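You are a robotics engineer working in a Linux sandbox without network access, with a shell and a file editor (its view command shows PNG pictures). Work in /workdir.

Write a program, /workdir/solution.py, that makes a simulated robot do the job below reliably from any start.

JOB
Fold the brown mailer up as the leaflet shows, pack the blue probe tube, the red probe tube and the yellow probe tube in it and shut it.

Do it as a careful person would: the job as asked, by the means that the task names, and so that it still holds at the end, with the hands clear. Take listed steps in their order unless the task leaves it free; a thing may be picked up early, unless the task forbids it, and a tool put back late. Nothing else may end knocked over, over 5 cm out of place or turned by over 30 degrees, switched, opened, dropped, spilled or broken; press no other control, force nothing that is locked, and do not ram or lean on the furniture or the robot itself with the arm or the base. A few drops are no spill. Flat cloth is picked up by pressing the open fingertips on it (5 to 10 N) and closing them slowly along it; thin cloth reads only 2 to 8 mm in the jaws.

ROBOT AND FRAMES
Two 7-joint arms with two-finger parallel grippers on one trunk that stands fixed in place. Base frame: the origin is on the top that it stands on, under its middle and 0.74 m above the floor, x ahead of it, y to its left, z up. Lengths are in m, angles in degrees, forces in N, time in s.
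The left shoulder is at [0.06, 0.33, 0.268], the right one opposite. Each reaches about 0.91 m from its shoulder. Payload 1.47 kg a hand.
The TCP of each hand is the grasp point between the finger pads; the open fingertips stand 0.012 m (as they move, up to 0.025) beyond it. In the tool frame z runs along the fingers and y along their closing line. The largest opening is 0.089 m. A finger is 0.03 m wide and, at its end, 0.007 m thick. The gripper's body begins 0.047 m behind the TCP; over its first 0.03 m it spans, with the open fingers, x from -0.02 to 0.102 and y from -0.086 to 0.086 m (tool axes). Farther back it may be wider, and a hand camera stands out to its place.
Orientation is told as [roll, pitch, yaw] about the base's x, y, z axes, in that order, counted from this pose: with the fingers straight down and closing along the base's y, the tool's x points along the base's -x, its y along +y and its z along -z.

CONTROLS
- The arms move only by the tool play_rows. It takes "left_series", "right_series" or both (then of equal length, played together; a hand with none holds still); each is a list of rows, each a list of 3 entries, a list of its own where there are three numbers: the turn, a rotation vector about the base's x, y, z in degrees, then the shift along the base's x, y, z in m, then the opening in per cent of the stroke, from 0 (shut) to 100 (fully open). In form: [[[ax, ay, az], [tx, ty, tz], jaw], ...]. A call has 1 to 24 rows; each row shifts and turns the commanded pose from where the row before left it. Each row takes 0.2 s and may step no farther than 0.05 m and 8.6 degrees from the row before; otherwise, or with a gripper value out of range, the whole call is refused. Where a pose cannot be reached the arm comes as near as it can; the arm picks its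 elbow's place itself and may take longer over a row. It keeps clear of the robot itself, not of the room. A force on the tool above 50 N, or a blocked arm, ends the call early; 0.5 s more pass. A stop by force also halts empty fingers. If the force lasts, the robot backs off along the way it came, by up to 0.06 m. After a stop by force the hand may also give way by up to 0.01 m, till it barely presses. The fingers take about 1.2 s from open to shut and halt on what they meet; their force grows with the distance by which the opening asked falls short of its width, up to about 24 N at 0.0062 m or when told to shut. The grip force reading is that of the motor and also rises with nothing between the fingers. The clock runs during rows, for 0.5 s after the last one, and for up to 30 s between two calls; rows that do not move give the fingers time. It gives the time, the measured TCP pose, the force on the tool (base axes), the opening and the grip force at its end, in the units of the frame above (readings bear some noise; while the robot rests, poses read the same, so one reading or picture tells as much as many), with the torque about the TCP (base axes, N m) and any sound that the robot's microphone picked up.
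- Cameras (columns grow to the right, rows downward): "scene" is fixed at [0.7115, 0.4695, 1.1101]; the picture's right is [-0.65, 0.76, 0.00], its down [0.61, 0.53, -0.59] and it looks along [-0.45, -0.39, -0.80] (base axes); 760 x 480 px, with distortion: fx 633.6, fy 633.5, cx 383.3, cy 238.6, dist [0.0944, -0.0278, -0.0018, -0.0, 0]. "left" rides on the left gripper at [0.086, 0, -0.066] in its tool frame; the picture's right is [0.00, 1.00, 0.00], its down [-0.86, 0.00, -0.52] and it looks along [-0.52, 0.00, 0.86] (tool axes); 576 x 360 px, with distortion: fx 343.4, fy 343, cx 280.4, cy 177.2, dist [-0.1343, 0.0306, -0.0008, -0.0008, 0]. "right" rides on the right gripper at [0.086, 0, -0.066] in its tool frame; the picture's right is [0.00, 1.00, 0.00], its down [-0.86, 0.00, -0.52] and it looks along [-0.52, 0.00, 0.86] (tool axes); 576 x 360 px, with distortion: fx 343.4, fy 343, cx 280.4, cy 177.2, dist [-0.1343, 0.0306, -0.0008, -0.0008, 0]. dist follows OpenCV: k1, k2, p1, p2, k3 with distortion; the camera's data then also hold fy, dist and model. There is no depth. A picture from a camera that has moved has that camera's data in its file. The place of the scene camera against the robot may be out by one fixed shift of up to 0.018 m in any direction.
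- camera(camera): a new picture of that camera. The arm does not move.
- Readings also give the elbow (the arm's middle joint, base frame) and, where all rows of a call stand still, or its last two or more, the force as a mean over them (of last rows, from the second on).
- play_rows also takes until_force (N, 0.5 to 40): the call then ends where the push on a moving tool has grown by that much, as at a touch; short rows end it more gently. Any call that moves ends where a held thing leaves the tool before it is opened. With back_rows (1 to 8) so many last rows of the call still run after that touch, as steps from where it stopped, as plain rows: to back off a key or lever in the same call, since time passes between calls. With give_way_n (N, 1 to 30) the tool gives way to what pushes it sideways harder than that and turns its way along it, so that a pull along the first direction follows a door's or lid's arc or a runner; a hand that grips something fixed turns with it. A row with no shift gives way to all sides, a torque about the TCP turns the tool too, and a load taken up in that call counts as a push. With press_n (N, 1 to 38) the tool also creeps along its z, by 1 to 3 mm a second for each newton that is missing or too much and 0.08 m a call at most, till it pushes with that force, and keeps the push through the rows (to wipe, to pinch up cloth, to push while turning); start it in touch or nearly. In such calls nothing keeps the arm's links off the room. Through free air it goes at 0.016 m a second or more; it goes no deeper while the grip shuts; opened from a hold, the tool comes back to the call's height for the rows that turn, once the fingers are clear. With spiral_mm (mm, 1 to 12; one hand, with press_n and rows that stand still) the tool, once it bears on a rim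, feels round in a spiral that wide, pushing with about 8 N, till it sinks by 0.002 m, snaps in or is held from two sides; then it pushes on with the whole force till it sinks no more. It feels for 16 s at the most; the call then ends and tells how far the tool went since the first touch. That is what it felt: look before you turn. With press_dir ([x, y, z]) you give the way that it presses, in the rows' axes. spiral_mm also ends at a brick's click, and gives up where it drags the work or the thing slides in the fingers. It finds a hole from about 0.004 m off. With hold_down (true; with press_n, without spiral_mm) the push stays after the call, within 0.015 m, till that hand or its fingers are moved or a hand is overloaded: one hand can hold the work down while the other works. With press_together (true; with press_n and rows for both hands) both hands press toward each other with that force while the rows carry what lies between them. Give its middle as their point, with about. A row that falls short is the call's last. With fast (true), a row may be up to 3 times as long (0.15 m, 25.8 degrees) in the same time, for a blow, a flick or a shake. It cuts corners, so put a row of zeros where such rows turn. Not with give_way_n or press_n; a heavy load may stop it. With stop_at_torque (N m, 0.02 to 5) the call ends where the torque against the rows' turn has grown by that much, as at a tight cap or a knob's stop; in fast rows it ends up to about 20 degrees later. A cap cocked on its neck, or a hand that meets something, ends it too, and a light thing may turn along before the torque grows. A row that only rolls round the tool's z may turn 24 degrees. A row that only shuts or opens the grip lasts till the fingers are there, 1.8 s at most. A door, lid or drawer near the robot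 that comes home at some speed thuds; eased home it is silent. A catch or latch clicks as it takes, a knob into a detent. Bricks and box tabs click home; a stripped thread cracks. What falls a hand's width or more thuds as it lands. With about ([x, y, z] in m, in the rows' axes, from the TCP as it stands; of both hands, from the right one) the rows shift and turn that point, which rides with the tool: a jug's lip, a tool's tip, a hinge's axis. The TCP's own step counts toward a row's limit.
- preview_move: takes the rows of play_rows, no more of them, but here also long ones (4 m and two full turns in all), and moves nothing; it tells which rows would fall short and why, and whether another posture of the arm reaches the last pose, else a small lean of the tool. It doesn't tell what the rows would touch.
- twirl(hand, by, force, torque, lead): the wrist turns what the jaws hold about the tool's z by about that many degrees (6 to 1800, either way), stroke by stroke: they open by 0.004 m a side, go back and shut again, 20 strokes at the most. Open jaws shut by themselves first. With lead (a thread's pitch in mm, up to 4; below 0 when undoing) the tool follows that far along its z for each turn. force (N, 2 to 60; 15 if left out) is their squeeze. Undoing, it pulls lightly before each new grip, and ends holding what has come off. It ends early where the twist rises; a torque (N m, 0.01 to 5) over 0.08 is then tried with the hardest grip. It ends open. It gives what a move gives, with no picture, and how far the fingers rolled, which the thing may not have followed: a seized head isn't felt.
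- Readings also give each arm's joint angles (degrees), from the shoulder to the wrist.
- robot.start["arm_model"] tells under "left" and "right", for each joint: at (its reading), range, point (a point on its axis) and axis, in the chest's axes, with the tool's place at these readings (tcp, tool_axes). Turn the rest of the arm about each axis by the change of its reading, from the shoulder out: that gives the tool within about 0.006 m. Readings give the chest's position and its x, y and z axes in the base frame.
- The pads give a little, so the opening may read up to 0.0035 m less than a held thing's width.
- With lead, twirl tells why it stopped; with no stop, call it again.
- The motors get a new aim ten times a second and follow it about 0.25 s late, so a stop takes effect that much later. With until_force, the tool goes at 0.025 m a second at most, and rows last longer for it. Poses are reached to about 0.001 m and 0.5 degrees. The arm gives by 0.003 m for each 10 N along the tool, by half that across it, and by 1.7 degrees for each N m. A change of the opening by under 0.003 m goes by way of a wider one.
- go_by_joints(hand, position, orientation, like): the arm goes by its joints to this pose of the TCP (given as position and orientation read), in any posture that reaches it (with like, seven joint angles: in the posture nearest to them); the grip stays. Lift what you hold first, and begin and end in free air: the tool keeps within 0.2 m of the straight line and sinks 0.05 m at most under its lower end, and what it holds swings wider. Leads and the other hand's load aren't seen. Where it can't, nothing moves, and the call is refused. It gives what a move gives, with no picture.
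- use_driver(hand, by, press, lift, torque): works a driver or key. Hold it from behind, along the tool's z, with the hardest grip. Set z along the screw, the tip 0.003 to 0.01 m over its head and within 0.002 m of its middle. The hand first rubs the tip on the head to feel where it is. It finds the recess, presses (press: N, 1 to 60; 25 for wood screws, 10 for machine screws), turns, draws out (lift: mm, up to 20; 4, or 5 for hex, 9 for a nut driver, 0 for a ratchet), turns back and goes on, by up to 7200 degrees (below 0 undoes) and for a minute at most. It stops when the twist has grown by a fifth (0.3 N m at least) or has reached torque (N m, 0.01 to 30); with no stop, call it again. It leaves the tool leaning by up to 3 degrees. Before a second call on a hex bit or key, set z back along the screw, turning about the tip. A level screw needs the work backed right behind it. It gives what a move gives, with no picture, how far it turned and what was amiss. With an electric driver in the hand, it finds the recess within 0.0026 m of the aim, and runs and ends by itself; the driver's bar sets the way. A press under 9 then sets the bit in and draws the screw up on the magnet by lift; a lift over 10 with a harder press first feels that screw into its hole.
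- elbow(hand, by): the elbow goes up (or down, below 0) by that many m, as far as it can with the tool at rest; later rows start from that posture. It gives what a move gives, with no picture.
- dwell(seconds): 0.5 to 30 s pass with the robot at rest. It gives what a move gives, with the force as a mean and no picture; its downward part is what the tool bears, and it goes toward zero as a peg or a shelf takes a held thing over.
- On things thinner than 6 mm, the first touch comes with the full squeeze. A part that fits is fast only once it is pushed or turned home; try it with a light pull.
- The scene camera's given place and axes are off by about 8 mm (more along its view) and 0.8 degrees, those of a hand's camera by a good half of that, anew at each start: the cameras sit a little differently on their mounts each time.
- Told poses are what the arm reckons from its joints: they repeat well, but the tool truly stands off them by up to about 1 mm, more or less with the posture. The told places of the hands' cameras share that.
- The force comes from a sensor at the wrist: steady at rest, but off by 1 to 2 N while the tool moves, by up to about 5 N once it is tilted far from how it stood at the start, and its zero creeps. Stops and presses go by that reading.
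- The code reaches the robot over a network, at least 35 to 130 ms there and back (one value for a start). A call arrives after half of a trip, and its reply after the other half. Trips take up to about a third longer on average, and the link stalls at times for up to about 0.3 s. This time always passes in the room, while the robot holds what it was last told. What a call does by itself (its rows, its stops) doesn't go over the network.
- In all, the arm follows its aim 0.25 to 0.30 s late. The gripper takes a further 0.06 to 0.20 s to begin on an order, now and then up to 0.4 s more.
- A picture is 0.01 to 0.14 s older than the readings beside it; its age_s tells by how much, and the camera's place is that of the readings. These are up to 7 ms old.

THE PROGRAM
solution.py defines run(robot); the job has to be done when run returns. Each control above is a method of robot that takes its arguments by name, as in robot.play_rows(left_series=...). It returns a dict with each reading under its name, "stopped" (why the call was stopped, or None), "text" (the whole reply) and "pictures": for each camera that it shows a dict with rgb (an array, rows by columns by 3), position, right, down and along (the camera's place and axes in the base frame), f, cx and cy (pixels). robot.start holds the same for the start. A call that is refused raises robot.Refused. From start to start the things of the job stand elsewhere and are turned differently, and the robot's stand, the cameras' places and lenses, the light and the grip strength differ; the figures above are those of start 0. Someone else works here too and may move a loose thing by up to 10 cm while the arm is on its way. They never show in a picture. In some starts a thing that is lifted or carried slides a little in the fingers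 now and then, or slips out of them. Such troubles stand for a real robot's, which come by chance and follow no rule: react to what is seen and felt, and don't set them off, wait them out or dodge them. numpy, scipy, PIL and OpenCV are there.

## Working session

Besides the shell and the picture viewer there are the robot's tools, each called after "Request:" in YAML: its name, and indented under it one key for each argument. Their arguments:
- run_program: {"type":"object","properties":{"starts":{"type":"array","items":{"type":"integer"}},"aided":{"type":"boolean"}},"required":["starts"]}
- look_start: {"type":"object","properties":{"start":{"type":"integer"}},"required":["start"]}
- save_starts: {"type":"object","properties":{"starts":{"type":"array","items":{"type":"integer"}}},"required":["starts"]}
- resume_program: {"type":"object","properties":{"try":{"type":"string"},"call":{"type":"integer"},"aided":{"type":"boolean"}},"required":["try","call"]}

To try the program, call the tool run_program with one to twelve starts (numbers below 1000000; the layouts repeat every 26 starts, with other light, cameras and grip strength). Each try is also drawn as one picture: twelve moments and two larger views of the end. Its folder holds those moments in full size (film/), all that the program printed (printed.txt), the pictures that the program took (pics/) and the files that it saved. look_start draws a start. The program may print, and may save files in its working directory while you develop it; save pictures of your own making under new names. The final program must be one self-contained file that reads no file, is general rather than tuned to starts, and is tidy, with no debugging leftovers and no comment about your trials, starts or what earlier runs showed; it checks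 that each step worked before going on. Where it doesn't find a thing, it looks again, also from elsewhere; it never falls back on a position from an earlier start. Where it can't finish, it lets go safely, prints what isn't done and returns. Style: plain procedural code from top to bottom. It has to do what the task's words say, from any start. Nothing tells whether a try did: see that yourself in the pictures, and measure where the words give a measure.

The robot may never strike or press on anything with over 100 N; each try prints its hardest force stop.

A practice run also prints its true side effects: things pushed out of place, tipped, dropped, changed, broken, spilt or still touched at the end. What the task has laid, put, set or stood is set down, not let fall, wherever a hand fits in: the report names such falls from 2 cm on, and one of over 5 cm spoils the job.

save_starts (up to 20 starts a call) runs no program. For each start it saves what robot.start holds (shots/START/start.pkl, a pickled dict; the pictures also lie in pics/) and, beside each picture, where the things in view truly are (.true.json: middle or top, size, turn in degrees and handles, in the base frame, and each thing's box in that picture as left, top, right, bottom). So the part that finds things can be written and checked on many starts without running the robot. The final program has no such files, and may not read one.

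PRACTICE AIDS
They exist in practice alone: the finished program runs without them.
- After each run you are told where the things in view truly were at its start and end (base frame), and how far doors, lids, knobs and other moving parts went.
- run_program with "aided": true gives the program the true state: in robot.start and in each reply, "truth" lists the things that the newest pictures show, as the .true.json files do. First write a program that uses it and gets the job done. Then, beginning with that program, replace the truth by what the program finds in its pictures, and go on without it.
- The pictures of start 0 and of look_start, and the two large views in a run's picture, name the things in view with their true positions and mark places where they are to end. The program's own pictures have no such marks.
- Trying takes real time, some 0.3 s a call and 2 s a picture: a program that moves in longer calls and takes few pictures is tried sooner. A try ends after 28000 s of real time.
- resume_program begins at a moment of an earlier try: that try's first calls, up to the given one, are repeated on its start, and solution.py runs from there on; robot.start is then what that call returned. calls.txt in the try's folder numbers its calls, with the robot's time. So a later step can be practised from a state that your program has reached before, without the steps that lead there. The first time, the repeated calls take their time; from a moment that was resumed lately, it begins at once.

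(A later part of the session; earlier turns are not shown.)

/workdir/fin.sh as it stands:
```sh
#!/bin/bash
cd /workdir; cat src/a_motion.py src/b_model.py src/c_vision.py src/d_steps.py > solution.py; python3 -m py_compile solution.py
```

Request:
resume_program:
  try: "071_start138"
  call: 112
  aided: true

```text
start 138: the program ran to its end; ended at 255 s after 22 calls; force stops 0; side effects: mailer is still touched; picture: runs/073_start138/film.png
truly, at the start (base frame, m): brown mailer middle [0.243, 0.173, 0.002], turned 65.0 degrees; blue probe tube middle [0.22, -0.078, 0.009], turned -154.0 degrees; brown mailer inside top [0.239, 0.175, 0.003], turned 65.0 degrees; red probe tube middle [0.209, -0.163, 0.009], turned 179.0 degrees; yellow probe tube middle [0.251, -0.243, 0.009], turned -165.0 degrees; brown mailer front wall middle [0.314, 0.141, 0.002], turned to 0.0 degrees (shut 90.0, open 0.0); brown mailer right front ear middle [0.37, 0.266, 0.002], turned to -0.0 degrees (shut 90.0, open 0.0); brown mailer right outer wall middle [0.305, 0.309, 0.002], turned to -0.0 degrees (shut 90.0, open 0.0); brown mailer right wall top middle [0.319, 0.339, 0.002], turned to -0.0 degrees (shut 90.0, open 0.0); brown mailer left front ear middle [0.255, 0.017, 0.002], turned to -0.0 degrees (shut 90.0, open 0.0); brown mailer right inner wall middle [0.333, 0.368, 0.002], turned to 0.0 degrees (shut 90.0, open 0.0); brown mailer right back ear middle [0.231, 0.33, 0.002], turned to 0.0 degrees (shut 90.0, open 0.0); brown mailer back wall middle [0.171, 0.206, 0.002], turned to -0.0 degrees (shut 90.0, open 0.0); brown mailer left outer wall middle [0.18, 0.038, 0.002], turned to -0.0 degrees (shut 90.0, open 0.0); brown mailer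 left inner wall middle [0.153, -0.021, 0.002], turned to 0.0 degrees (shut 90.0, open 0.0); brown mailer left wall top middle [0.167, 0.008, 0.002], turned to -0.0 degrees (shut 90.0, open 0.0)
truly, at the end (base frame, m): brown mailer middle [0.257, 0.159, 0.002], turned 2.0 degrees; blue probe tube middle [0.232, -0.098, 0.009], turned -164.0 degrees; brown mailer inside top [0.256, 0.163, 0.003], turned 2.0 degrees; red probe tube middle [0.209, -0.163, 0.009], turned 179.0 degrees; yellow probe tube middle [0.251, -0.243, 0.009], turned -165.0 degrees; brown mailer right wall top middle [0.373, 0.163, 0.061], turned to 80.3 degrees (shut 90.0, open 0.0); brown mailer front wall middle [0.258, 0.105, 0.03], turned to 81.1 degrees (shut 90.0, open 0.0); brown mailer right lid wing middle [0.384, 0.225, 0.107], turned to 3.5 degrees (shut 90.0, open 0.0); brown mailer right outer wall middle [0.376, 0.163, 0.031], turned to 89.5 degrees (shut 90.0, open 0.0); brown mailer right inner wall middle [0.369, 0.163, 0.033], turned to 98.9 degrees (shut 90.0, open 0.0); brown mailer right front ear middle [0.374, 0.131, 0.032], turned to 89.4 degrees (shut 90.0, open 0.0); brown mailer back wall middle [0.255, 0.212, 0.031], turned to 82.1 degrees (shut 90.0, open 0.0); brown mailer left front ear middle [0.121, 0.101, 0.029], turned to -0.6 degrees (shut 90.0, open 0.0); brown mailer left outer wall middle [0.108, 0.154, 0.002], turned to 0.5 degrees (shut 90.0, open 0.0); brown mailer left back ear middle [0.118, 0.207, 0.029], turned to -0.3 degrees (shut 90.0, open 0.0); brown mailer lid middle [0.254, 0.222, 0.107], turned to 1.1 degrees (shut 90.0, open 0.0)
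truly, parts that move: brown mailer front wall turns from 90 (shut) to 0 (open) degrees: 0 at the start, 0 to 139.7 on the way, 81.1 at the end; brown mailer right front ear turns from 90 (shut) to 0 (open) degrees: -0 at the start, -10.1 to 162 on the way, 89.4 at the end; brown mailer right outer wall turns from 90 (shut) to 0 (open) degrees: -0 at the start, -0.2 to 90.4 on the way, 89.5 at the end; brown mailer right wall top turns from 90 (shut) to 0 (open) degrees: -0 at the start, -0 to 81.8 on the way, 80.3 at the end; brown mailer left front ear turns from 90 (shut) to 0 (open) degrees: -0 at the start, -10.1 to 0.1 on the way, -0.6 at the end; brown mailer right inner wall turns from 90 (shut) to 0 (open) degrees: 0 at the start, 0 to 110.9 on the way, 98.9 at the end; brown mailer right back ear turns from 90 (shut) to 0 (open) degrees: 0 at the start, -12.7 to 152.5 on the way, 89.4 at the end; brown mailer back wall turns from 90 (shut) to 0 (open) degrees: -0 at the start, -0 to 142.1 on the way, 82.1 at the end
```

```bash
cd /workdir; d=$(ls -d runs/* | sort -V | tail -1); cat $d/log.txt | grep -v thick | cut -c1-260
```

```text
242 c2 rolled tab 112.54 1.64 [89.8 72.4 107.8] g7.2 F 1,-1,8 o 9.2 tcp 116.7 40.4
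244 c5 seat_tab tab 111.16 1.69 [89.7 72.2 106.7] g0.1 F 0,0,0 o 15.0 tcp 116.6 40.1
248 c8 seat_tab tab 111.27 1.69 [89.7 72.2 106.8] g0.1 F 0,0,0 o 88.1 tcp 150.3 27.3
249 c11 seat_tab tab 112.44 1.66 [89.8 72.2 107.9] g1.8 F -1,-3,0 o 88.7 tcp 156.8 30.9
251 c14 seat_tab tab 112.48 1.44 [89.7 74.2 106.0] g1.7 F 0,-4,2 o 88.7 tcp 157.0 24.3
253 c15 heard: click 31 press
253 c17 seat_tab tab 112.49 0.56 [89.5 81.8 98.6] g3.2 F -5,-15,30 o 89.1 tcp 157.1 22.2
255 c20 seat_tab tab 111.24 0.75 [89.5 80.3 98.9] g0.0 F 0,0,0 o 88.1 tcp 148.0 102.3
255 c22 end tab 111.24 0.75 [89.5 80.3 98.9] front=81.1 back=82.1 lid=1.1 tuck=1.0 fe+=89.4 ow+=89.5 wt+=80.3 iw+=98.9 w+=3.5 F 0,0,0 o 88.1 tcp 11.5 148.0 102.3 | 0,1,0
```

```bash
cd /workdir; ./fin.sh; diff runs/061_start104/solution.py solution.py; grep -nE "open\(|pickle|truth|import " solution.py; awk 'length>120' solution.py | wc -l
```

```text
1051,1052c1051,1067
<     set_opening("left", 27)
<     lift("left", 115)
---
> 
> 
> def tab_clicked():
>     return state["clicks"] > state["locked"]
> 
> 
> def seat_tab(side):
>     """Open the hand wide and press on the wall's top, while the inner finger keeps the tab over its slot."""
>     set_opening("left", 15)
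>     move("left", [roll_pose(side, 107.5, 19, 0, opening) for opening in np.linspace(19, 88, 16)])
>     for v in (114.5, 117):
>         move("left", [roll_pose(side, 111, 19, 0, 88), roll_pose(side, v, 19, 0, 88)], step=3)
>         move("left", [roll_pose(side, v, 7, 0, 88)], step=3, until_force=6)
>         press("left", 31, rows=8)
>         if tab_clicked():
>             break
>     move("left", [roll_pose(side, 102, 24, 0, 88), roll_pose(side, 102, 100, 0, 88)])
1056c1071
<     """Press on the wall's top, which drives the inner wall's tab into its slot."""
---
>     """Press on the wall's top with the closed fingers, which drives the inner wall's tab fully home."""
1078a1094
>             seat_tab(side)
1081c1097
<         if is_closed() and state["clicks"] > state["locked"]:
---
>         if is_closed() and tab_clicked():
9:import re
11:import cv2
12:import numpy as np
13:from scipy.spatial.transform import Rotation
0
```

Request:
run_program:
  starts: [158,163,166,167,169,170,172,174,175,176,177,179]

```text
start 158: the program ran to its end; ended at 671 s after 322 calls; force stops 0; side effects: none; picture: runs/074_start158/film.png
truly, at the start (base frame, m): brown mailer middle [0.23, 0.277, 0.002], turned 74.0 degrees; blue probe tube middle [0.26, -0.003, 0.009], turned -171.0 degrees; brown mailer inside top [0.226, 0.278, 0.003], turned 74.0 degrees; red probe tube middle [0.14, -0.073, 0.009], turned -173.0 degrees; yellow probe tube middle [0.234, -0.202, 0.009], turned 156.0 degrees; brown mailer left front ear middle [0.265, 0.124, 0.002], turned to -0.0 degrees (shut 90.0, open 0.0); brown mailer right front ear middle [0.342, 0.387, 0.002], turned to -0.0 degrees (shut 90.0, open 0.0); brown mailer right outer wall middle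 [0.272, 0.42, 0.002], turned to -0.0 degrees (shut 90.0, open 0.0); brown mailer right wall top middle [0.281, 0.452, 0.002], turned to -0.0 degrees (shut 90.0, open 0.0); brown mailer right inner wall middle [0.29, 0.482, 0.002], turned to 0.0 degrees (shut 90.0, open 0.0); brown mailer front wall middle [0.305, 0.255, 0.002], turned to 0.0 degrees (shut 90.0, open 0.0); brown mailer left inner wall middle [0.169, 0.072, 0.002], turned to 0.0 degrees (shut 90.0, open 0.0); brown mailer left wall top middle [0.178, 0.103, 0.002], turned to -0.0 degrees (shut 90.0, open 0.0); brown mailer right back ear middle [0.195, 0.431, 0.002], turned to 0.0 degrees (shut 90.0, open 0.0); brown mailer left outer wall middle [0.188, 0.134, 0.002], turned to -0.0 degrees (shut 90.0, open 0.0); brown mailer back wall middle [0.154, 0.299, 0.002], turned to -0.0 degrees (shut 90.0, open 0.0)
truly, at the end (base frame, m): brown mailer middle [0.288, 0.048, 0.002], turned 90.0 degrees; brown mailer left wall top middle [0.289, -0.069, 0.061], turned to 88.2 degrees (shut 90.0, open 0.0); brown mailer left front ear middle [0.317, -0.068, 0.03], turned to 89.4 degrees (shut 90.0, open 0.0); brown mailer left outer wall middle [0.289, -0.072, 0.031], turned to 89.5 degrees (shut 90.0, open 0.0); brown mailer left lid wing middle [0.288, -0.06, 0.037], turned to 91.8 degrees (shut 90.0, open 0.0); brown mailer left inner wall middle [0.289, -0.065, 0.032], turned to 91.1 degrees (shut 90.0, open 0.0); brown mailer lid middle [0.288, 0.048, 0.058], turned to 91.3 degrees (shut 90.0, open 0.0); brown mailer right wall top middle [0.287, 0.164, 0.06], turned to 93.4 degrees (shut 90.0, open 0.0); brown mailer front wall middle [0.338, 0.048, 0.031], turned to 89.0 degrees (shut 90.0, open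 0.0); brown mailer tuck flap middle [0.335, 0.048, 0.03], turned to 88.3 degrees (shut 90.0, open 0.0); brown mailer right outer wall middle [0.287, 0.167, 0.031], turned to 89.5 degrees (shut 90.0, open 0.0); brown mailer right inner wall middle [0.287, 0.16, 0.031], turned to 85.9 degrees (shut 90.0, open 0.0); brown mailer back wall middle [0.24, 0.047, 0.031], turned to 91.3 degrees (shut 90.0, open 0.0); towel middle [0.161, -0.492, 0.016], its own corners [[0.185, -0.493, 0.001], [0.205, -0.425, 0.019], [0.203, -0.437, 0.019], [0.104, -0.581, 0.001]], 28% lying open
truly, parts that move: brown mailer left front ear turns from 90 (shut) to 0 (open) degrees: -0 at the start, -9.5 to 140.2 on the way, 89.4 at the end; brown mailer right front ear turns from 90 (shut) to 0 (open) degrees: -0 at the start, -9.5 to 159.1 on the way, 89.4 at the end; brown mailer right outer wall turns from 90 (shut) to 0 (open) degrees: -0 at the start, -0.2 to 90.4 on the way, 89.5 at the end; brown mailer right wall top turns from 90 (shut) to 0 (open) degrees: -0 at the start, -0 to 94.4 on the way, 93.4 at the end; brown mailer right inner wall turns from 90 (shut) to 0 (open) degrees: 0 at the start, 0 to 109.9 on the way, 85.9 at the end; brown mailer front wall turns from 90 (shut) to 0 (open) degrees: 0 at the start, 0 to 139.4 on the way, 89 at the end; brown mailer left inner wall turns from 90 (shut) to 0 (open) degrees: 0 at the start, 0 to 111.1 on the way, 91.1 at the end; brown mailer left wall top turns from 90 (shut) to 0 (open) degrees: -0 at the start, -0 to 89.4 on the way, 88.2 at the end
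The mailer is folded, packed and shut.

start 163: the program ran to its end; ended at 678 s after 338 calls; force stops 0; side effects: none; picture: runs/074_start163/film.png
truly, at the start (base frame, m): brown mailer middle [0.256, 0.184, 0.002], turned 83.0 degrees; blue probe tube middle [0.195, -0.108, 0.009], turned 179.0 degrees; brown mailer inside top [0.252, 0.184, 0.003], turned 83.0 degrees; red probe tube middle [0.155, -0.16, 0.009], turned 174.0 degrees; yellow probe tube middle [0.163, -0.238, 0.009], turned 170.0 degrees; brown mailer right front ear middle [0.35, 0.31, 0.002], turned to -0.0 degrees (shut 90.0, open 0.0); brown mailer front wall middle [0.334, 0.174, 0.002], turned to 0.0 degrees (shut 90.0, open 0.0); brown mailer left front ear middle [0.315, 0.038, 0.002], turned to -0.0 degrees (shut 90.0, open 0.0); brown mailer right outer wall middle [0.275, 0.331, 0.002], turned to -0.0 degrees (shut 90.0, open 0.0); brown mailer right wall top middle [0.279, 0.364, 0.002], turned to -0.0 degrees (shut 90.0, open 0.0); brown mailer left inner wall middle [0.229, -0.029, 0.002], turned to 0.0 degrees (shut 90.0, open 0.0); brown mailer right inner wall middle [0.283, 0.396, 0.002], turned to 0.0 degrees (shut 90.0, open 0.0); brown mailer left wall top middle [0.233, 0.003, 0.002], turned to -0.0 degrees (shut 90.0, open 0.0); brown mailer right back ear middle [0.197, 0.329, 0.002], turned to 0.0 degrees (shut 90.0, open 0.0); brown mailer left outer wall middle [0.238, 0.036, 0.002], turned to -0.0 degrees (shut 90.0, open 0.0); brown mailer back wall middle [0.178, 0.193, 0.002], turned to -0.0 degrees (shut 90.0, open 0.0)
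truly, at the end (base frame, m): brown mailer middle [0.288, 0.048, 0.002], turned 90.0 degrees; brown mailer left wall top middle [0.287, -0.068, 0.061], turned to 88.5 degrees (shut 90.0, open 0.0); brown mailer left front ear middle [0.316, -0.068, 0.03], turned to 89.4 degrees (shut 90.0, open 0.0); brown mailer left outer wall middle [0.287, -0.071, 0.031], turned to 89.5 degrees (shut 90.0, open 0.0); brown mailer left lid wing middle [0.286, -0.059, 0.037], turned to 91.4 degrees (shut 90.0, open 0.0); brown mailer left inner wall middle [0.287, -0.064, 0.032], turned to 90.8 degrees (shut 90.0, open 0.0); brown mailer right wall top middle [0.288, 0.164, 0.06], turned to 93.2 degrees (shut 90.0, open 0.0); brown mailer lid middle [0.288, 0.048, 0.058], turned to 91.3 degrees (shut 90.0, open 0.0); brown mailer front wall middle [0.337, 0.048, 0.031], turned to 89.0 degrees (shut 90.0, open 0.0); brown mailer tuck flap middle [0.334, 0.048, 0.03], turned to 88.3 degrees (shut 90.0, open 0.0); brown mailer right outer wall middle [0.288, 0.168, 0.031], turned to 89.5 degrees (shut 90.0, open 0.0); brown mailer right inner wall middle [0.288, 0.161, 0.031], turned to 86.1 degrees (shut 90.0, open 0.0); brown mailer back wall middle [0.239, 0.048, 0.031], turned to 91.3 degrees (shut 90.0, open 0.0)
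truly, parts that move: brown mailer right front ear turns from 90 (shut) to 0 (open) degrees: -0 at the start, -9.9 to 162.3 on the way, 89.5 at the end; brown mailer front wall turns from 90 (shut) to 0 (open) degrees: 0 at the start, 0 to 139.6 on the way, 89 at the end; brown mailer left front ear turns from 90 (shut) to 0 (open) degrees: -0 at the start, -9.9 to 138 on the way, 89.4 at the end; brown mailer right outer wall turns from 90 (shut) to 0 (open) degrees: -0 at the start, -0.2 to 90.4 on the way, 89.5 at the end; brown mailer right wall top turns from 90 (shut) to 0 (open) degrees: -0 at the start, -0 to 94.4 on the way, 93.2 at the end; brown mailer left inner wall turns from 90 (shut) to 0 (open) degrees: 0 at the start, 0 to 109.6 on the way, 90.8 at the end; brown mailer right inner wall turns from 90 (shut) to 0 (open) degrees: 0 at the start, 0 to 110.4 on the way, 86.1 at the end; brown mailer left wall top turns from 90 (shut) to 0 (open) degrees: -0 at the start, -0 to 89.7 on the way, 88.5 at the end
The mailer is folded, packed and shut.

start 166: the program ran to its end; ended at 701 s after 338 calls; force stops 0; side effects: none; picture: runs/074_start166/film.png
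truly, at the start (base frame, m): brown mailer middle [0.279, 0.094, 0.002], turned 88.0 degrees; blue probe tube middle [0.107, -0.112, 0.009], turned 170.0 degrees; brown mailer inside top [0.275, 0.094, 0.003], turned 88.0 degrees; red probe tube middle [0.091, -0.179, 0.009], turned 173.0 degrees; yellow probe tube middle [0.199, -0.264, 0.009], turned -179.0 degrees; brown mailer front wall middle [0.358, 0.091, 0.002], turned to -0.0 degrees (shut 90.0, open 0.0); brown mailer right front ear middle [0.361, 0.229, 0.002], turned to -0.0 degrees (shut 90.0, open 0.0); brown mailer left front ear middle [0.352, -0.046, 0.002], turned to -0.0 degrees (shut 90.0, open 0.0); brown mailer right outer wall middle [0.284, 0.243, 0.002], turned to -0.0 degrees (shut 90.0, open 0.0); brown mailer right wall top middle [0.285, 0.276, 0.002], turned to 0.0 degrees (shut 90.0, open 0.0); brown mailer left outer wall middle [0.274, -0.055, 0.002], turned to -0.0 degrees (shut 90.0, open 0.0); brown mailer back wall middle [0.201, 0.097, 0.002], turned to -0.0 degrees (shut 90.0, open 0.0); brown mailer right inner wall middle [0.286, 0.308, 0.002], turned to 0.0 degrees (shut 90.0, open 0.0); brown mailer right back ear middle [0.207, 0.234, 0.002], turned to 0.0 degrees (shut 90.0, open 0.0); brown mailer left wall top middle [0.273, -0.088, 0.002], turned to 0.0 degrees (shut 90.0, open 0.0); brown mailer left inner wall middle [0.272, -0.12, 0.002], turned to 0.0 degrees (shut 90.0, open 0.0)
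truly, at the end (base frame, m): brown mailer middle [0.284, 0.047, 0.002], turned 91.0 degrees; brown mailer left wall top middle [0.285, -0.069, 0.061], turned to 88.1 degrees (shut 90.0, open 0.0); brown mailer left front ear middle [0.313, -0.069, 0.03], turned to 89.4 degrees (shut 90.0, open 0.0); brown mailer left outer wall middle [0.285, -0.072, 0.031], turned to 89.5 degrees (shut 90.0, open 0.0); brown mailer left lid wing middle [0.283, -0.06, 0.037], turned to 93.2 degrees (shut 90.0, open 0.0); brown mailer left inner wall middle [0.285, -0.065, 0.032], turned to 91.2 degrees (shut 90.0, open 0.0); brown mailer lid middle [0.284, 0.047, 0.058], turned to 91.3 degrees (shut 90.0, open 0.0); brown mailer front wall middle [0.333, 0.048, 0.031], turned to 89.0 degrees (shut 90.0, open 0.0); brown mailer tuck flap middle [0.33, 0.048, 0.03], turned to 88.3 degrees (shut 90.0, open 0.0); brown mailer right wall top middle [0.283, 0.163, 0.06], turned to 93.3 degrees (shut 90.0, open 0.0); brown mailer right outer wall middle [0.283, 0.167, 0.031], turned to 89.5 degrees (shut 90.0, open 0.0); brown mailer right inner wall middle [0.283, 0.16, 0.031], turned to 86.0 degrees (shut 90.0, open 0.0); brown mailer back wall middle [0.235, 0.047, 0.031], turned to 91.3 degrees (shut 90.0, open 0.0)
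truly, parts that move: brown mailer front wall turns from 90 (shut) to 0 (open) degrees: -0 at the start, -0 to 140 on the way, 89 at the end; brown mailer right front ear turns from 90 (shut) to 0 (open) degrees: -0 at the start, -10.9 to 162.4 on the way, 89.5 at the end; brown mailer left front ear turns from 90 (shut) to 0 (open) degrees: -0 at the start, -10.9 to 140.6 on the way, 89.4 at the end; brown mailer right outer wall turns from 90 (shut) to 0 (open) degrees: -0 at the start, -0.2 to 90.4 on the way, 89.5 at the end; brown mailer right wall top turns from 90 (shut) to 0 (open) degrees: 0 at the start, 0 to 94.4 on the way, 93.3 at the end; brown mailer left outer wall turns from 90 (shut) to 0 (open) degrees: -0 at the start, -0 to 90.5 on the way, 89.5 at the end; brown mailer back wall turns from 90 (shut) to 0 (open) degrees: -0 at the start, -0 to 142.1 on the way, 91.3 at the end; brown mailer right inner wall turns from 90 (shut) to 0 (open) degrees: 0 at the start, 0 to 110.4 on the way, 86 at the end
While packing the tubes: the tube slipped out of the right hand.
The mailer is folded, packed and shut.

start 167: the program ran to its end; ended at 726 s after 348 calls; force stops 0; side effects: none; picture: runs/074_start167/film.png
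truly, at the start (base frame, m): brown mailer middle [0.188, 0.224, 0.002], turned 100.0 degrees; blue probe tube middle [0.164, -0.038, 0.009], turned 166.0 degrees; brown mailer inside top [0.184, 0.223, 0.003], turned 100.0 degrees; red probe tube middle [0.144, -0.133, 0.009], turned 169.0 degrees; yellow probe tube middle [0.135, -0.239, 0.009], turned 169.0 degrees; brown mailer front wall middle [0.265, 0.237, 0.002], turned to 0.0 degrees (shut 90.0, open 0.0); brown mailer right front ear middle [0.24, 0.372, 0.002], turned to -0.0 degrees (shut 90.0, open 0.0); brown mailer left front ear middle [0.287, 0.102, 0.002], turned to -0.0 degrees (shut 90.0, open 0.0); brown mailer right outer wall middle [0.162, 0.37, 0.002], turned to -0.0 degrees (shut 90.0, open 0.0); brown mailer left inner wall middle [0.224, 0.013, 0.002], turned to 0.0 degrees (shut 90.0, open 0.0); brown mailer left outer wall middle [0.213, 0.077, 0.002], turned to -0.0 degrees (shut 90.0, open 0.0); brown mailer right wall top middle [0.157, 0.403, 0.002], turned to -0.0 degrees (shut 90.0, open 0.0); brown mailer left wall top middle [0.219, 0.044, 0.002], turned to -0.0 degrees (shut 90.0, open 0.0); brown mailer back wall middle [0.11, 0.21, 0.002], turned to -0.0 degrees (shut 90.0, open 0.0); brown mailer right inner wall middle [0.151, 0.434, 0.002], turned to 0.0 degrees (shut 90.0, open 0.0)
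truly, at the end (base frame, m): brown mailer middle [0.286, 0.049, 0.002], turned 90.0 degrees; brown mailer left wall top middle [0.287, -0.068, 0.061], turned to 87.8 degrees (shut 90.0, open 0.0); brown mailer left front ear middle [0.315, -0.067, 0.03], turned to 89.4 degrees (shut 90.0, open 0.0); brown mailer left outer wall middle [0.287, -0.071, 0.031], turned to 89.5 degrees (shut 90.0, open 0.0); brown mailer left lid wing middle [0.285, -0.059, 0.037], turned to 91.1 degrees (shut 90.0, open 0.0); brown mailer left inner wall middle [0.287, -0.064, 0.032], turned to 91.5 degrees (shut 90.0, open 0.0); brown mailer right wall top middle [0.286, 0.165, 0.06], turned to 93.2 degrees (shut 90.0, open 0.0); brown mailer lid middle [0.286, 0.049, 0.058], turned to 91.2 degrees (shut 90.0, open 0.0); brown mailer front wall middle [0.336, 0.049, 0.031], turned to 89.0 degrees (shut 90.0, open 0.0); brown mailer tuck flap middle [0.333, 0.049, 0.03], turned to 88.3 degrees (shut 90.0, open 0.0); brown mailer right outer wall middle [0.286, 0.168, 0.031], turned to 89.5 degrees (shut 90.0, open 0.0); brown mailer right inner wall middle [0.286, 0.161, 0.031], turned to 86.1 degrees (shut 90.0, open 0.0); brown mailer back wall middle [0.238, 0.049, 0.031], turned to 91.3 degrees (shut 90.0, open 0.0)
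truly, parts that move: brown mailer front wall turns from 90 (shut) to 0 (open) degrees: 0 at the start, 0 to 139.6 on the way, 89 at the end; brown mailer right front ear turns from 90 (shut) to 0 (open) degrees: -0 at the start, -9.8 to 161.2 on the way, 89.6 at the end; brown mailer left front ear turns from 90 (shut) to 0 (open) degrees: -0 at the start, -9.8 to 140.4 on the way, 89.4 at the end; brown mailer right outer wall turns from 90 (shut) to 0 (open) degrees: -0 at the start, -0.2 to 90.4 on the way, 89.5 at the end; brown mailer left inner wall turns from 90 (shut) to 0 (open) degrees: 0 at the start, 0 to 110.3 on the way, 91.5 at the end; brown mailer left outer wall turns from 90 (shut) to 0 (open) degrees: -0 at the start, -0 to 90.5 on the way, 89.5 at the end; brown mailer right wall top turns from 90 (shut) to 0 (open) degrees: -0 at the start, -0 to 94.3 on the way, 93.2 at the end; brown mailer left wall top turns from 90 (shut) to 0 (open) degrees: -0 at the start, -0 to 89.4 on the way, 87.8 at the end
The mailer is folded, packed and shut.

start 169: the program ran to its end; ended at 890 s after 416 calls; force stops 1, the hardest at 52 N; side effects: none; picture: runs/074_start169/film.png
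truly, at the start (base frame, m): brown mailer middle [0.213, 0.135, 0.002], turned 61.0 degrees; blue probe tube middle [0.176, -0.109, 0.009], turned -178.0 degrees; brown mailer inside top [0.209, 0.137, 0.003], turned 61.0 degrees; red probe tube middle [0.184, -0.163, 0.009], turned -177.0 degrees; yellow probe tube middle [0.188, -0.251, 0.009], turned 178.0 degrees; brown mailer right front ear middle [0.347, 0.217, 0.002], turned to -0.0 degrees (shut 90.0, open 0.0); brown mailer front wall middle [0.281, 0.097, 0.002], turned to 0.0 degrees (shut 90.0, open 0.0); brown mailer right outer wall middle [0.285, 0.265, 0.002], turned to -0.0 degrees (shut 90.0, open 0.0); brown mailer right wall top middle [0.301, 0.294, 0.002], turned to -0.0 degrees (shut 90.0, open 0.0); brown mailer right inner wall middle [0.317, 0.322, 0.002], turned to 0.0 degrees (shut 90.0, open 0.0); brown mailer left front ear middle [0.213, -0.023, 0.002], turned to -0.0 degrees (shut 90.0, open 0.0); brown mailer right back ear middle [0.212, 0.292, 0.002], turned to 0.0 degrees (shut 90.0, open 0.0); brown mailer back wall middle [0.144, 0.173, 0.002], turned to -0.0 degrees (shut 90.0, open 0.0); brown mailer left outer wall middle [0.14, 0.005, 0.002], turned to -0.0 degrees (shut 90.0, open 0.0); brown mailer left wall top middle [0.124, -0.024, 0.002], turned to -0.0 degrees (shut 90.0, open 0.0); brown mailer left inner wall middle [0.109, -0.052, 0.002], turned to 0.0 degrees (shut 90.0, open 0.0)
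truly, at the end (base frame, m): brown mailer middle [0.267, 0.085, 0.002], turned 86.0 degrees; blue probe tube middle [0.232, 0.09, 0.012], turned -95.0 degrees; red probe tube middle [0.25, 0.088, 0.012], turned -95.0 degrees; yellow probe tube middle [0.284, 0.085, 0.012], turned -94.0 degrees; brown mailer left lid wing middle [0.262, -0.022, 0.071], turned to 91.0 degrees (shut 90.0, open 0.0); brown mailer left wall top middle [0.258, -0.031, 0.061], turned to 87.8 degrees (shut 90.0, open 0.0); brown mailer left front ear middle [0.289, -0.033, 0.032], turned to 89.4 degrees (shut 90.0, open 0.0); brown mailer tuck flap middle [0.32, 0.082, 0.107], turned to 56.6 degrees (shut 90.0, open 0.0); brown mailer left outer wall middle [0.258, -0.034, 0.031], turned to 89.5 degrees (shut 90.0, open 0.0); brown mailer left inner wall middle [0.259, -0.027, 0.032], turned to 91.5 degrees (shut 90.0, open 0.0); brown mailer right wall top middle [0.275, 0.201, 0.061], turned to 81.9 degrees (shut 90.0, open 0.0); brown mailer right front ear middle [0.305, 0.199, 0.032], turned to 89.4 degrees (shut 90.0, open 0.0); brown mailer lid middle [0.257, 0.086, 0.088], turned to 52.9 degrees (shut 90.0, open 0.0); brown mailer right inner wall middle [0.274, 0.198, 0.033], turned to 97.4 degrees (shut 90.0, open 0.0); brown mailer right outer wall middle [0.275, 0.205, 0.031], turned to 89.6 degrees (shut 90.0, open 0.0); brown mailer front wall middle [0.319, 0.082, 0.031], turned to 83.7 degrees (shut 90.0, open 0.0)
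truly, parts that move: brown mailer right front ear turns from 90 (shut) to 0 (open) degrees: -0 at the start, -9.7 to 158.1 on the way, 89.4 at the end; brown mailer front wall turns from 90 (shut) to 0 (open) degrees: 0 at the start, 0 to 139.5 on the way, 83.7 at the end; brown mailer right outer wall turns from 90 (shut) to 0 (open) degrees: -0 at the start, -0.2 to 90.4 on the way, 89.6 at the end; brown mailer right wall top turns from 90 (shut) to 0 (open) degrees: -0 at the start, -0 to 83.7 on the way, 81.9 at the end; brown mailer right inner wall turns from 90 (shut) to 0 (open) degrees: 0 at the start, 0 to 110.2 on the way, 97.4 at the end; brown mailer left front ear turns from 90 (shut) to 0 (open) degrees: -0 at the start, -9.7 to 137 on the way, 89.4 at the end; brown mailer right back ear turns from 90 (shut) to 0 (open) degrees: 0 at the start, -13 to 151.2 on the way, 89.4 at the end; brown mailer back wall turns from 90 (shut) to 0 (open) degrees: -0 at the start, -0 to 142.2 on the way, 91.3 at the end
While shutting the lid: the left hand stopped in row 3 (left hand): the force on the tool passed its limit at 52 N (the readings are from after the stop); the commanded pose is now the measured one.
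While shutting the lid: the lid does not stay shut.
While shutting the lid: the lid does not stay shut.
While shutting the lid: the lid does not stay shut.
While shutting the lid: the right hand met something above the front wall.
Not done: shutting the lid

start 170: the program ran to its end; ended at 710 s after 336 calls; force stops 0; side effects: none; picture: runs/074_start170/film.png
truly, at the start (base frame, m): brown mailer middle [0.23, 0.164, 0.002], turned 65.0 degrees; blue probe tube middle [0.227, -0.124, 0.009], turned -180.0 degrees; brown mailer inside top [0.227, 0.165, 0.003], turned 65.0 degrees; red probe tube middle [0.211, -0.166, 0.009], turned -180.0 degrees; yellow probe tube middle [0.135, -0.216, 0.009], turned 176.0 degrees; brown mailer front wall middle [0.301, 0.131, 0.002], turned to 0.0 degrees (shut 90.0, open 0.0); brown mailer right front ear middle [0.357, 0.256, 0.002], turned to -0.0 degrees (shut 90.0, open 0.0); brown mailer left front ear middle [0.243, 0.007, 0.002], turned to -0.0 degrees (shut 90.0, open 0.0); brown mailer right outer wall middle [0.292, 0.299, 0.002], turned to -0.0 degrees (shut 90.0, open 0.0); brown mailer left outer wall middle [0.168, 0.028, 0.002], turned to -0.0 degrees (shut 90.0, open 0.0); brown mailer right wall top middle [0.306, 0.329, 0.002], turned to -0.0 degrees (shut 90.0, open 0.0); brown mailer back wall middle [0.159, 0.196, 0.002], turned to -0.0 degrees (shut 90.0, open 0.0); brown mailer left wall top middle [0.155, -0.002, 0.002], turned to -0.0 degrees (shut 90.0, open 0.0); brown mailer right inner wall middle [0.319, 0.358, 0.002], turned to 0.0 degrees (shut 90.0, open 0.0); brown mailer right back ear middle [0.217, 0.32, 0.002], turned to 0.0 degrees (shut 90.0,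 open 0.0); brown mailer left inner wall middle [0.141, -0.031, 0.002], turned to 0.0 degrees (shut 90.0, open 0.0)
truly, at the end (base frame, m): brown mailer middle [0.287, 0.048, 0.002], turned 90.0 degrees; brown mailer left wall top middle [0.288, -0.069, 0.061], turned to 88.2 degrees (shut 90.0, open 0.0); brown mailer left front ear middle [0.316, -0.069, 0.03], turned to 89.4 degrees (shut 90.0, open 0.0); brown mailer left outer wall middle [0.288, -0.072, 0.031], turned to 89.5 degrees (shut 90.0, open 0.0); brown mailer left lid wing middle [0.286, -0.059, 0.037], turned to 93.5 degrees (shut 90.0, open 0.0); brown mailer left inner wall middle [0.288, -0.065, 0.032], turned to 91.1 degrees (shut 90.0, open 0.0); brown mailer right wall top middle [0.287, 0.164, 0.06], turned to 93.6 degrees (shut 90.0, open 0.0); brown mailer lid middle [0.287, 0.048, 0.058], turned to 91.2 degrees (shut 90.0, open 0.0); brown mailer front wall middle [0.337, 0.048, 0.031], turned to 88.7 degrees (shut 90.0, open 0.0); brown mailer tuck flap middle [0.334, 0.048, 0.03], turned to 88.4 degrees (shut 90.0, open 0.0); brown mailer right front ear middle [0.315, 0.164, 0.03], turned to 89.5 degrees (shut 90.0, open 0.0); brown mailer right lid wing middle [0.286, 0.156, 0.037], turned to 89.0 degrees (shut 90.0, open 0.0); brown mailer right outer wall middle [0.287, 0.167, 0.031], turned to 89.5 degrees (shut 90.0, open 0.0); brown mailer right inner wall middle [0.287, 0.16, 0.031], turned to 85.7 degrees (shut 90.0, open 0.0); brown mailer back wall middle [0.239, 0.047, 0.031], turned to 91.3 degrees (shut 90.0, open 0.0)
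truly, parts that move: brown mailer front wall turns from 90 (shut) to 0 (open) degrees: 0 at the start, 0 to 139.7 on the way, 88.7 at the end; brown mailer right front ear turns from 90 (shut) to 0 (open) degrees: -0 at the start, -10.2 to 162.1 on the way, 89.5 at the end; brown mailer left front ear turns from 90 (shut) to 0 (open) degrees: -0 at the start, -10.2 to 138.7 on the way, 89.4 at the end; brown mailer right outer wall turns from 90 (shut) to 0 (open) degrees: -0 at the start, -0.2 to 90.5 on the way, 89.5 at the end; brown mailer left outer wall turns from 90 (shut) to 0 (open) degrees: -0 at the start, -0 to 90.4 on the way, 89.5 at the end; brown mailer right wall top turns from 90 (shut) to 0 (open) degrees: -0 at the start, -0 to 94.3 on the way, 93.6 at the end; brown mailer back wall turns from 90 (shut) to 0 (open) degrees: -0 at the start, -0 to 142.2 on the way, 91.3 at the end; brown mailer left wall top turns from 90 (shut) to 0 (open) degrees: -0 at the start, -0 to 89.5 on the way, 88.2 at the end
While packing the tubes: the right hand came down on something beside the tube.
The mailer is folded, packed and shut.

start 172: the program ran to its end; ended at 844 s after 389 calls; force stops 2, the hardest at 50 N; side effects: none; picture: runs/074_start172/film.png
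truly, at the start (base frame, m): brown mailer middle [0.232, 0.162, 0.002], turned 85.0 degrees; blue probe tube middle [0.173, -0.105, 0.009], turned 174.0 degrees; brown mailer inside top [0.228, 0.162, 0.003], turned 85.0 degrees; red probe tube middle [0.125, -0.156, 0.009], turned 180.0 degrees; yellow probe tube middle [0.136, -0.213, 0.009], turned 168.0 degrees; brown mailer front wall middle [0.31, 0.155, 0.002], turned to 0.0 degrees (shut 90.0, open 0.0); brown mailer right front ear middle [0.321, 0.292, 0.002], turned to -0.0 degrees (shut 90.0, open 0.0); brown mailer left front ear middle [0.297, 0.019, 0.002], turned to -0.0 degrees (shut 90.0, open 0.0); brown mailer left inner wall middle [0.214, -0.051, 0.002], turned to 0.0 degrees (shut 90.0, open 0.0); brown mailer left outer wall middle [0.219, 0.014, 0.002], turned to -0.0 degrees (shut 90.0, open 0.0); brown mailer left wall top middle [0.217, -0.019, 0.002], turned to -0.0 degrees (shut 90.0, open 0.0); brown mailer back wall middle [0.154, 0.169, 0.002], turned to -0.0 degrees (shut 90.0, open 0.0); brown mailer left back ear middle [0.144, 0.032, 0.002], turned to 0.0 degrees (shut 90.0, open 0.0)
truly, at the end (base frame, m): brown mailer left wall top middle [0.287, -0.068, 0.061], turned to 86.5 degrees (shut 90.0, open 0.0); brown mailer left front ear middle [0.316, -0.067, 0.03], turned to 89.4 degrees (shut 90.0, open 0.0); brown mailer left outer wall middle [0.287, -0.071, 0.031], turned to 89.5 degrees (shut 90.0, open 0.0); brown mailer left lid wing middle [0.286, -0.06, 0.037], turned to 89.5 degrees (shut 90.0, open 0.0); brown mailer left inner wall middle [0.287, -0.064, 0.032], turned to 92.8 degrees (shut 90.0, open 0.0); brown mailer right wall top middle [0.285, 0.165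, 0.06], turned to 93.2 degrees (shut 90.0, open 0.0); brown mailer lid middle [0.286, 0.049, 0.058], turned to 91.2 degrees (shut 90.0, open 0.0); brown mailer front wall middle [0.336, 0.049, 0.031], turned to 89.0 degrees (shut 90.0, open 0.0); brown mailer tuck flap middle [0.333, 0.049, 0.03], turned to 88.4 degrees (shut 90.0, open 0.0); brown mailer right outer wall middle [0.285, 0.168, 0.031], turned to 89.6 degrees (shut 90.0, open 0.0); brown mailer right inner wall middle [0.285, 0.161, 0.031], turned to 86.1 degrees (shut 90.0, open 0.0); brown mailer back wall middle [0.238, 0.048, 0.031], turned to 91.3 degrees (shut 90.0, open 0.0)
truly, parts that move: brown mailer front wall turns from 90 (shut) to 0 (open) degrees: 0 at the start, 0 to 139.9 on the way, 89 at the end; brown mailer right front ear turns from 90 (shut) to 0 (open) degrees: -0 at the start, -10.6 to 164.8 on the way, 89.4 at the end; brown mailer left front ear turns from 90 (shut) to 0 (open) degrees: -0 at the start, -10.6 to 138.2 on the way, 89.4 at the end; brown mailer left inner wall turns from 90 (shut) to 0 (open) degrees: 0 at the start, 0 to 110.9 on the way, 92.8 at the end; brown mailer left outer wall turns from 90 (shut) to 0 (open) degrees: -0 at the start, -0 to 90.5 on the way, 89.5 at the end; brown mailer left wall top turns from 90 (shut) to 0 (open) degrees: -0 at the start, -0 to 88 on the way, 86.5 at the end; brown mailer back wall turns from 90 (shut) to 0 (open) degrees: -0 at the start, -0 to 142.3 on the way, 91.3 at the end; brown mailer left back ear turns from 90 (shut) to 0 (open) degrees: 0 at the start, -13.1 to 149.7 on the way, 89.4 at the end
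While folding the second side: the left hand stopped in row 4 (right hand): the force on the tool passed its limit at 50 N (the readings are from after the stop); the commanded pose is now the measured one.
While folding the first wing: the left hand stopped in row 15 (left hand): the arm was blocked (forearm on something outside); the commanded pose is now the measured one.
The mailer is folded, packed and shut.

start 174: the program ran to its end; ended at 686 s after 326 calls; force stops 0; side effects: none; picture: runs/074_start174/film.png
truly, at the start (base frame, m): brown mailer middle [0.222, 0.152, 0.002], turned 91.0 degrees; blue probe tube middle [0.24, -0.108, 0.009], turned 179.0 degrees; brown mailer inside top [0.218, 0.152, 0.003], turned 91.0 degrees; red probe tube middle [0.177, -0.148, 0.009], turned -179.0 degrees; yellow probe tube middle [0.208, -0.235, 0.009], turned 156.0 degrees; brown mailer front wall middle [0.3, 0.154, 0.002], turned to 0.0 degrees (shut 90.0, open 0.0); brown mailer left front ear middle [0.302, 0.017, 0.002], turned to -0.0 degrees (shut 90.0, open 0.0); brown mailer left outer wall middle [0.225, 0.003, 0.002], turned to -0.0 degrees (shut 90.0, open 0.0); brown mailer right front ear middle [0.295, 0.291, 0.002], turned to -0.0 degrees (shut 90.0, open 0.0); brown mailer left inner wall middle [0.226, -0.062, 0.002], turned to 0.0 degrees (shut 90.0, open 0.0); brown mailer left wall top middle [0.226, -0.03, 0.002], turned to -0.0 degrees (shut 90.0, open 0.0); brown mailer back wall middle [0.143, 0.15, 0.002], turned to -0.0 degrees (shut 90.0, open 0.0); brown mailer right outer wall middle [0.218, 0.301, 0.002], turned to -0.0 degrees (shut 90.0, open 0.0); brown mailer left back ear middle [0.148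, 0.013, 0.002], turned to 0.0 degrees (shut 90.0, open 0.0); brown mailer right wall top middle [0.217, 0.334, 0.002], turned to -0.0 degrees (shut 90.0, open 0.0); brown mailer right back ear middle [0.141, 0.287, 0.002], turned to 0.0 degrees (shut 90.0, open 0.0)
truly, at the end (base frame, m): brown mailer middle [0.291, 0.048, 0.002], turned 90.0 degrees; brown mailer left wall top middle [0.291, -0.068, 0.061], turned to 87.9 degrees (shut 90.0, open 0.0); brown mailer left front ear middle [0.32, -0.068, 0.03], turned to 89.4 degrees (shut 90.0, open 0.0); brown mailer left outer wall middle [0.291, -0.071, 0.031], turned to 89.5 degrees (shut 90.0, open 0.0); brown mailer left lid wing middle [0.29, -0.059, 0.037], turned to 91.5 degrees (shut 90.0, open 0.0); brown mailer left inner wall middle [0.291, -0.064, 0.032], turned to 91.4 degrees (shut 90.0, open 0.0); brown mailer right wall top middle [0.29, 0.164, 0.06], turned to 93.4 degrees (shut 90.0, open 0.0); brown mailer lid middle [0.29, 0.048, 0.059], turned to 91.0 degrees (shut 90.0, open 0.0); brown mailer front wall middle [0.341, 0.048, 0.031], turned to 87.8 degrees (shut 90.0, open 0.0); brown mailer tuck flap middle [0.337, 0.048, 0.03], turned to 88.5 degrees (shut 90.0, open 0.0); brown mailer right outer wall middle [0.29, 0.168, 0.031], turned to 89.5 degrees (shut 90.0, open 0.0); brown mailer right inner wall middle [0.29, 0.16, 0.031], turned to 85.9 degrees (shut 90.0, open 0.0); brown mailer back wall middle [0.242, 0.048, 0.031], turned to 91.3 degrees (shut 90.0, open 0.0)
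truly, parts that move: brown mailer front wall turns from 90 (shut) to 0 (open) degrees: 0 at the start, 0 to 139.5 on the way, 87.8 at the end; brown mailer left front ear turns from 90 (shut) to 0 (open) degrees: -0 at the start, -9.8 to 137.7 on the way, 89.4 at the end; brown mailer left outer wall turns from 90 (shut) to 0 (open) degrees: -0 at the start, -0 to 90.4 on the way, 89.5 at the end; brown mailer right front ear turns from 90 (shut) to 0 (open) degrees: -0 at the start, -9.8 to 163.8 on the way, 89.5 at the end; brown mailer left inner wall turns from 90 (shut) to 0 (open) degrees: 0 at the start, 0 to 109 on the way, 91.4 at the end; brown mailer left wall top turns from 90 (shut) to 0 (open) degrees: -0 at the start, -0 to 89.4 on the way, 87.9 at the end; brown mailer back wall turns from 90 (shut) to 0 (open) degrees: -0 at the start, -0 to 141.9 on the way, 91.3 at the end; brown mailer right outer wall turns from 90 (shut) to 0 (open) degrees: -0 at the start, -0.2 to 90.4 on the way, 89.5 at the end
The mailer is folded, packed and shut.

start 175: the program ran to its end; ended at 742 s after 369 calls; force stops 0; side effects: none; picture: runs/074_start175/film.png
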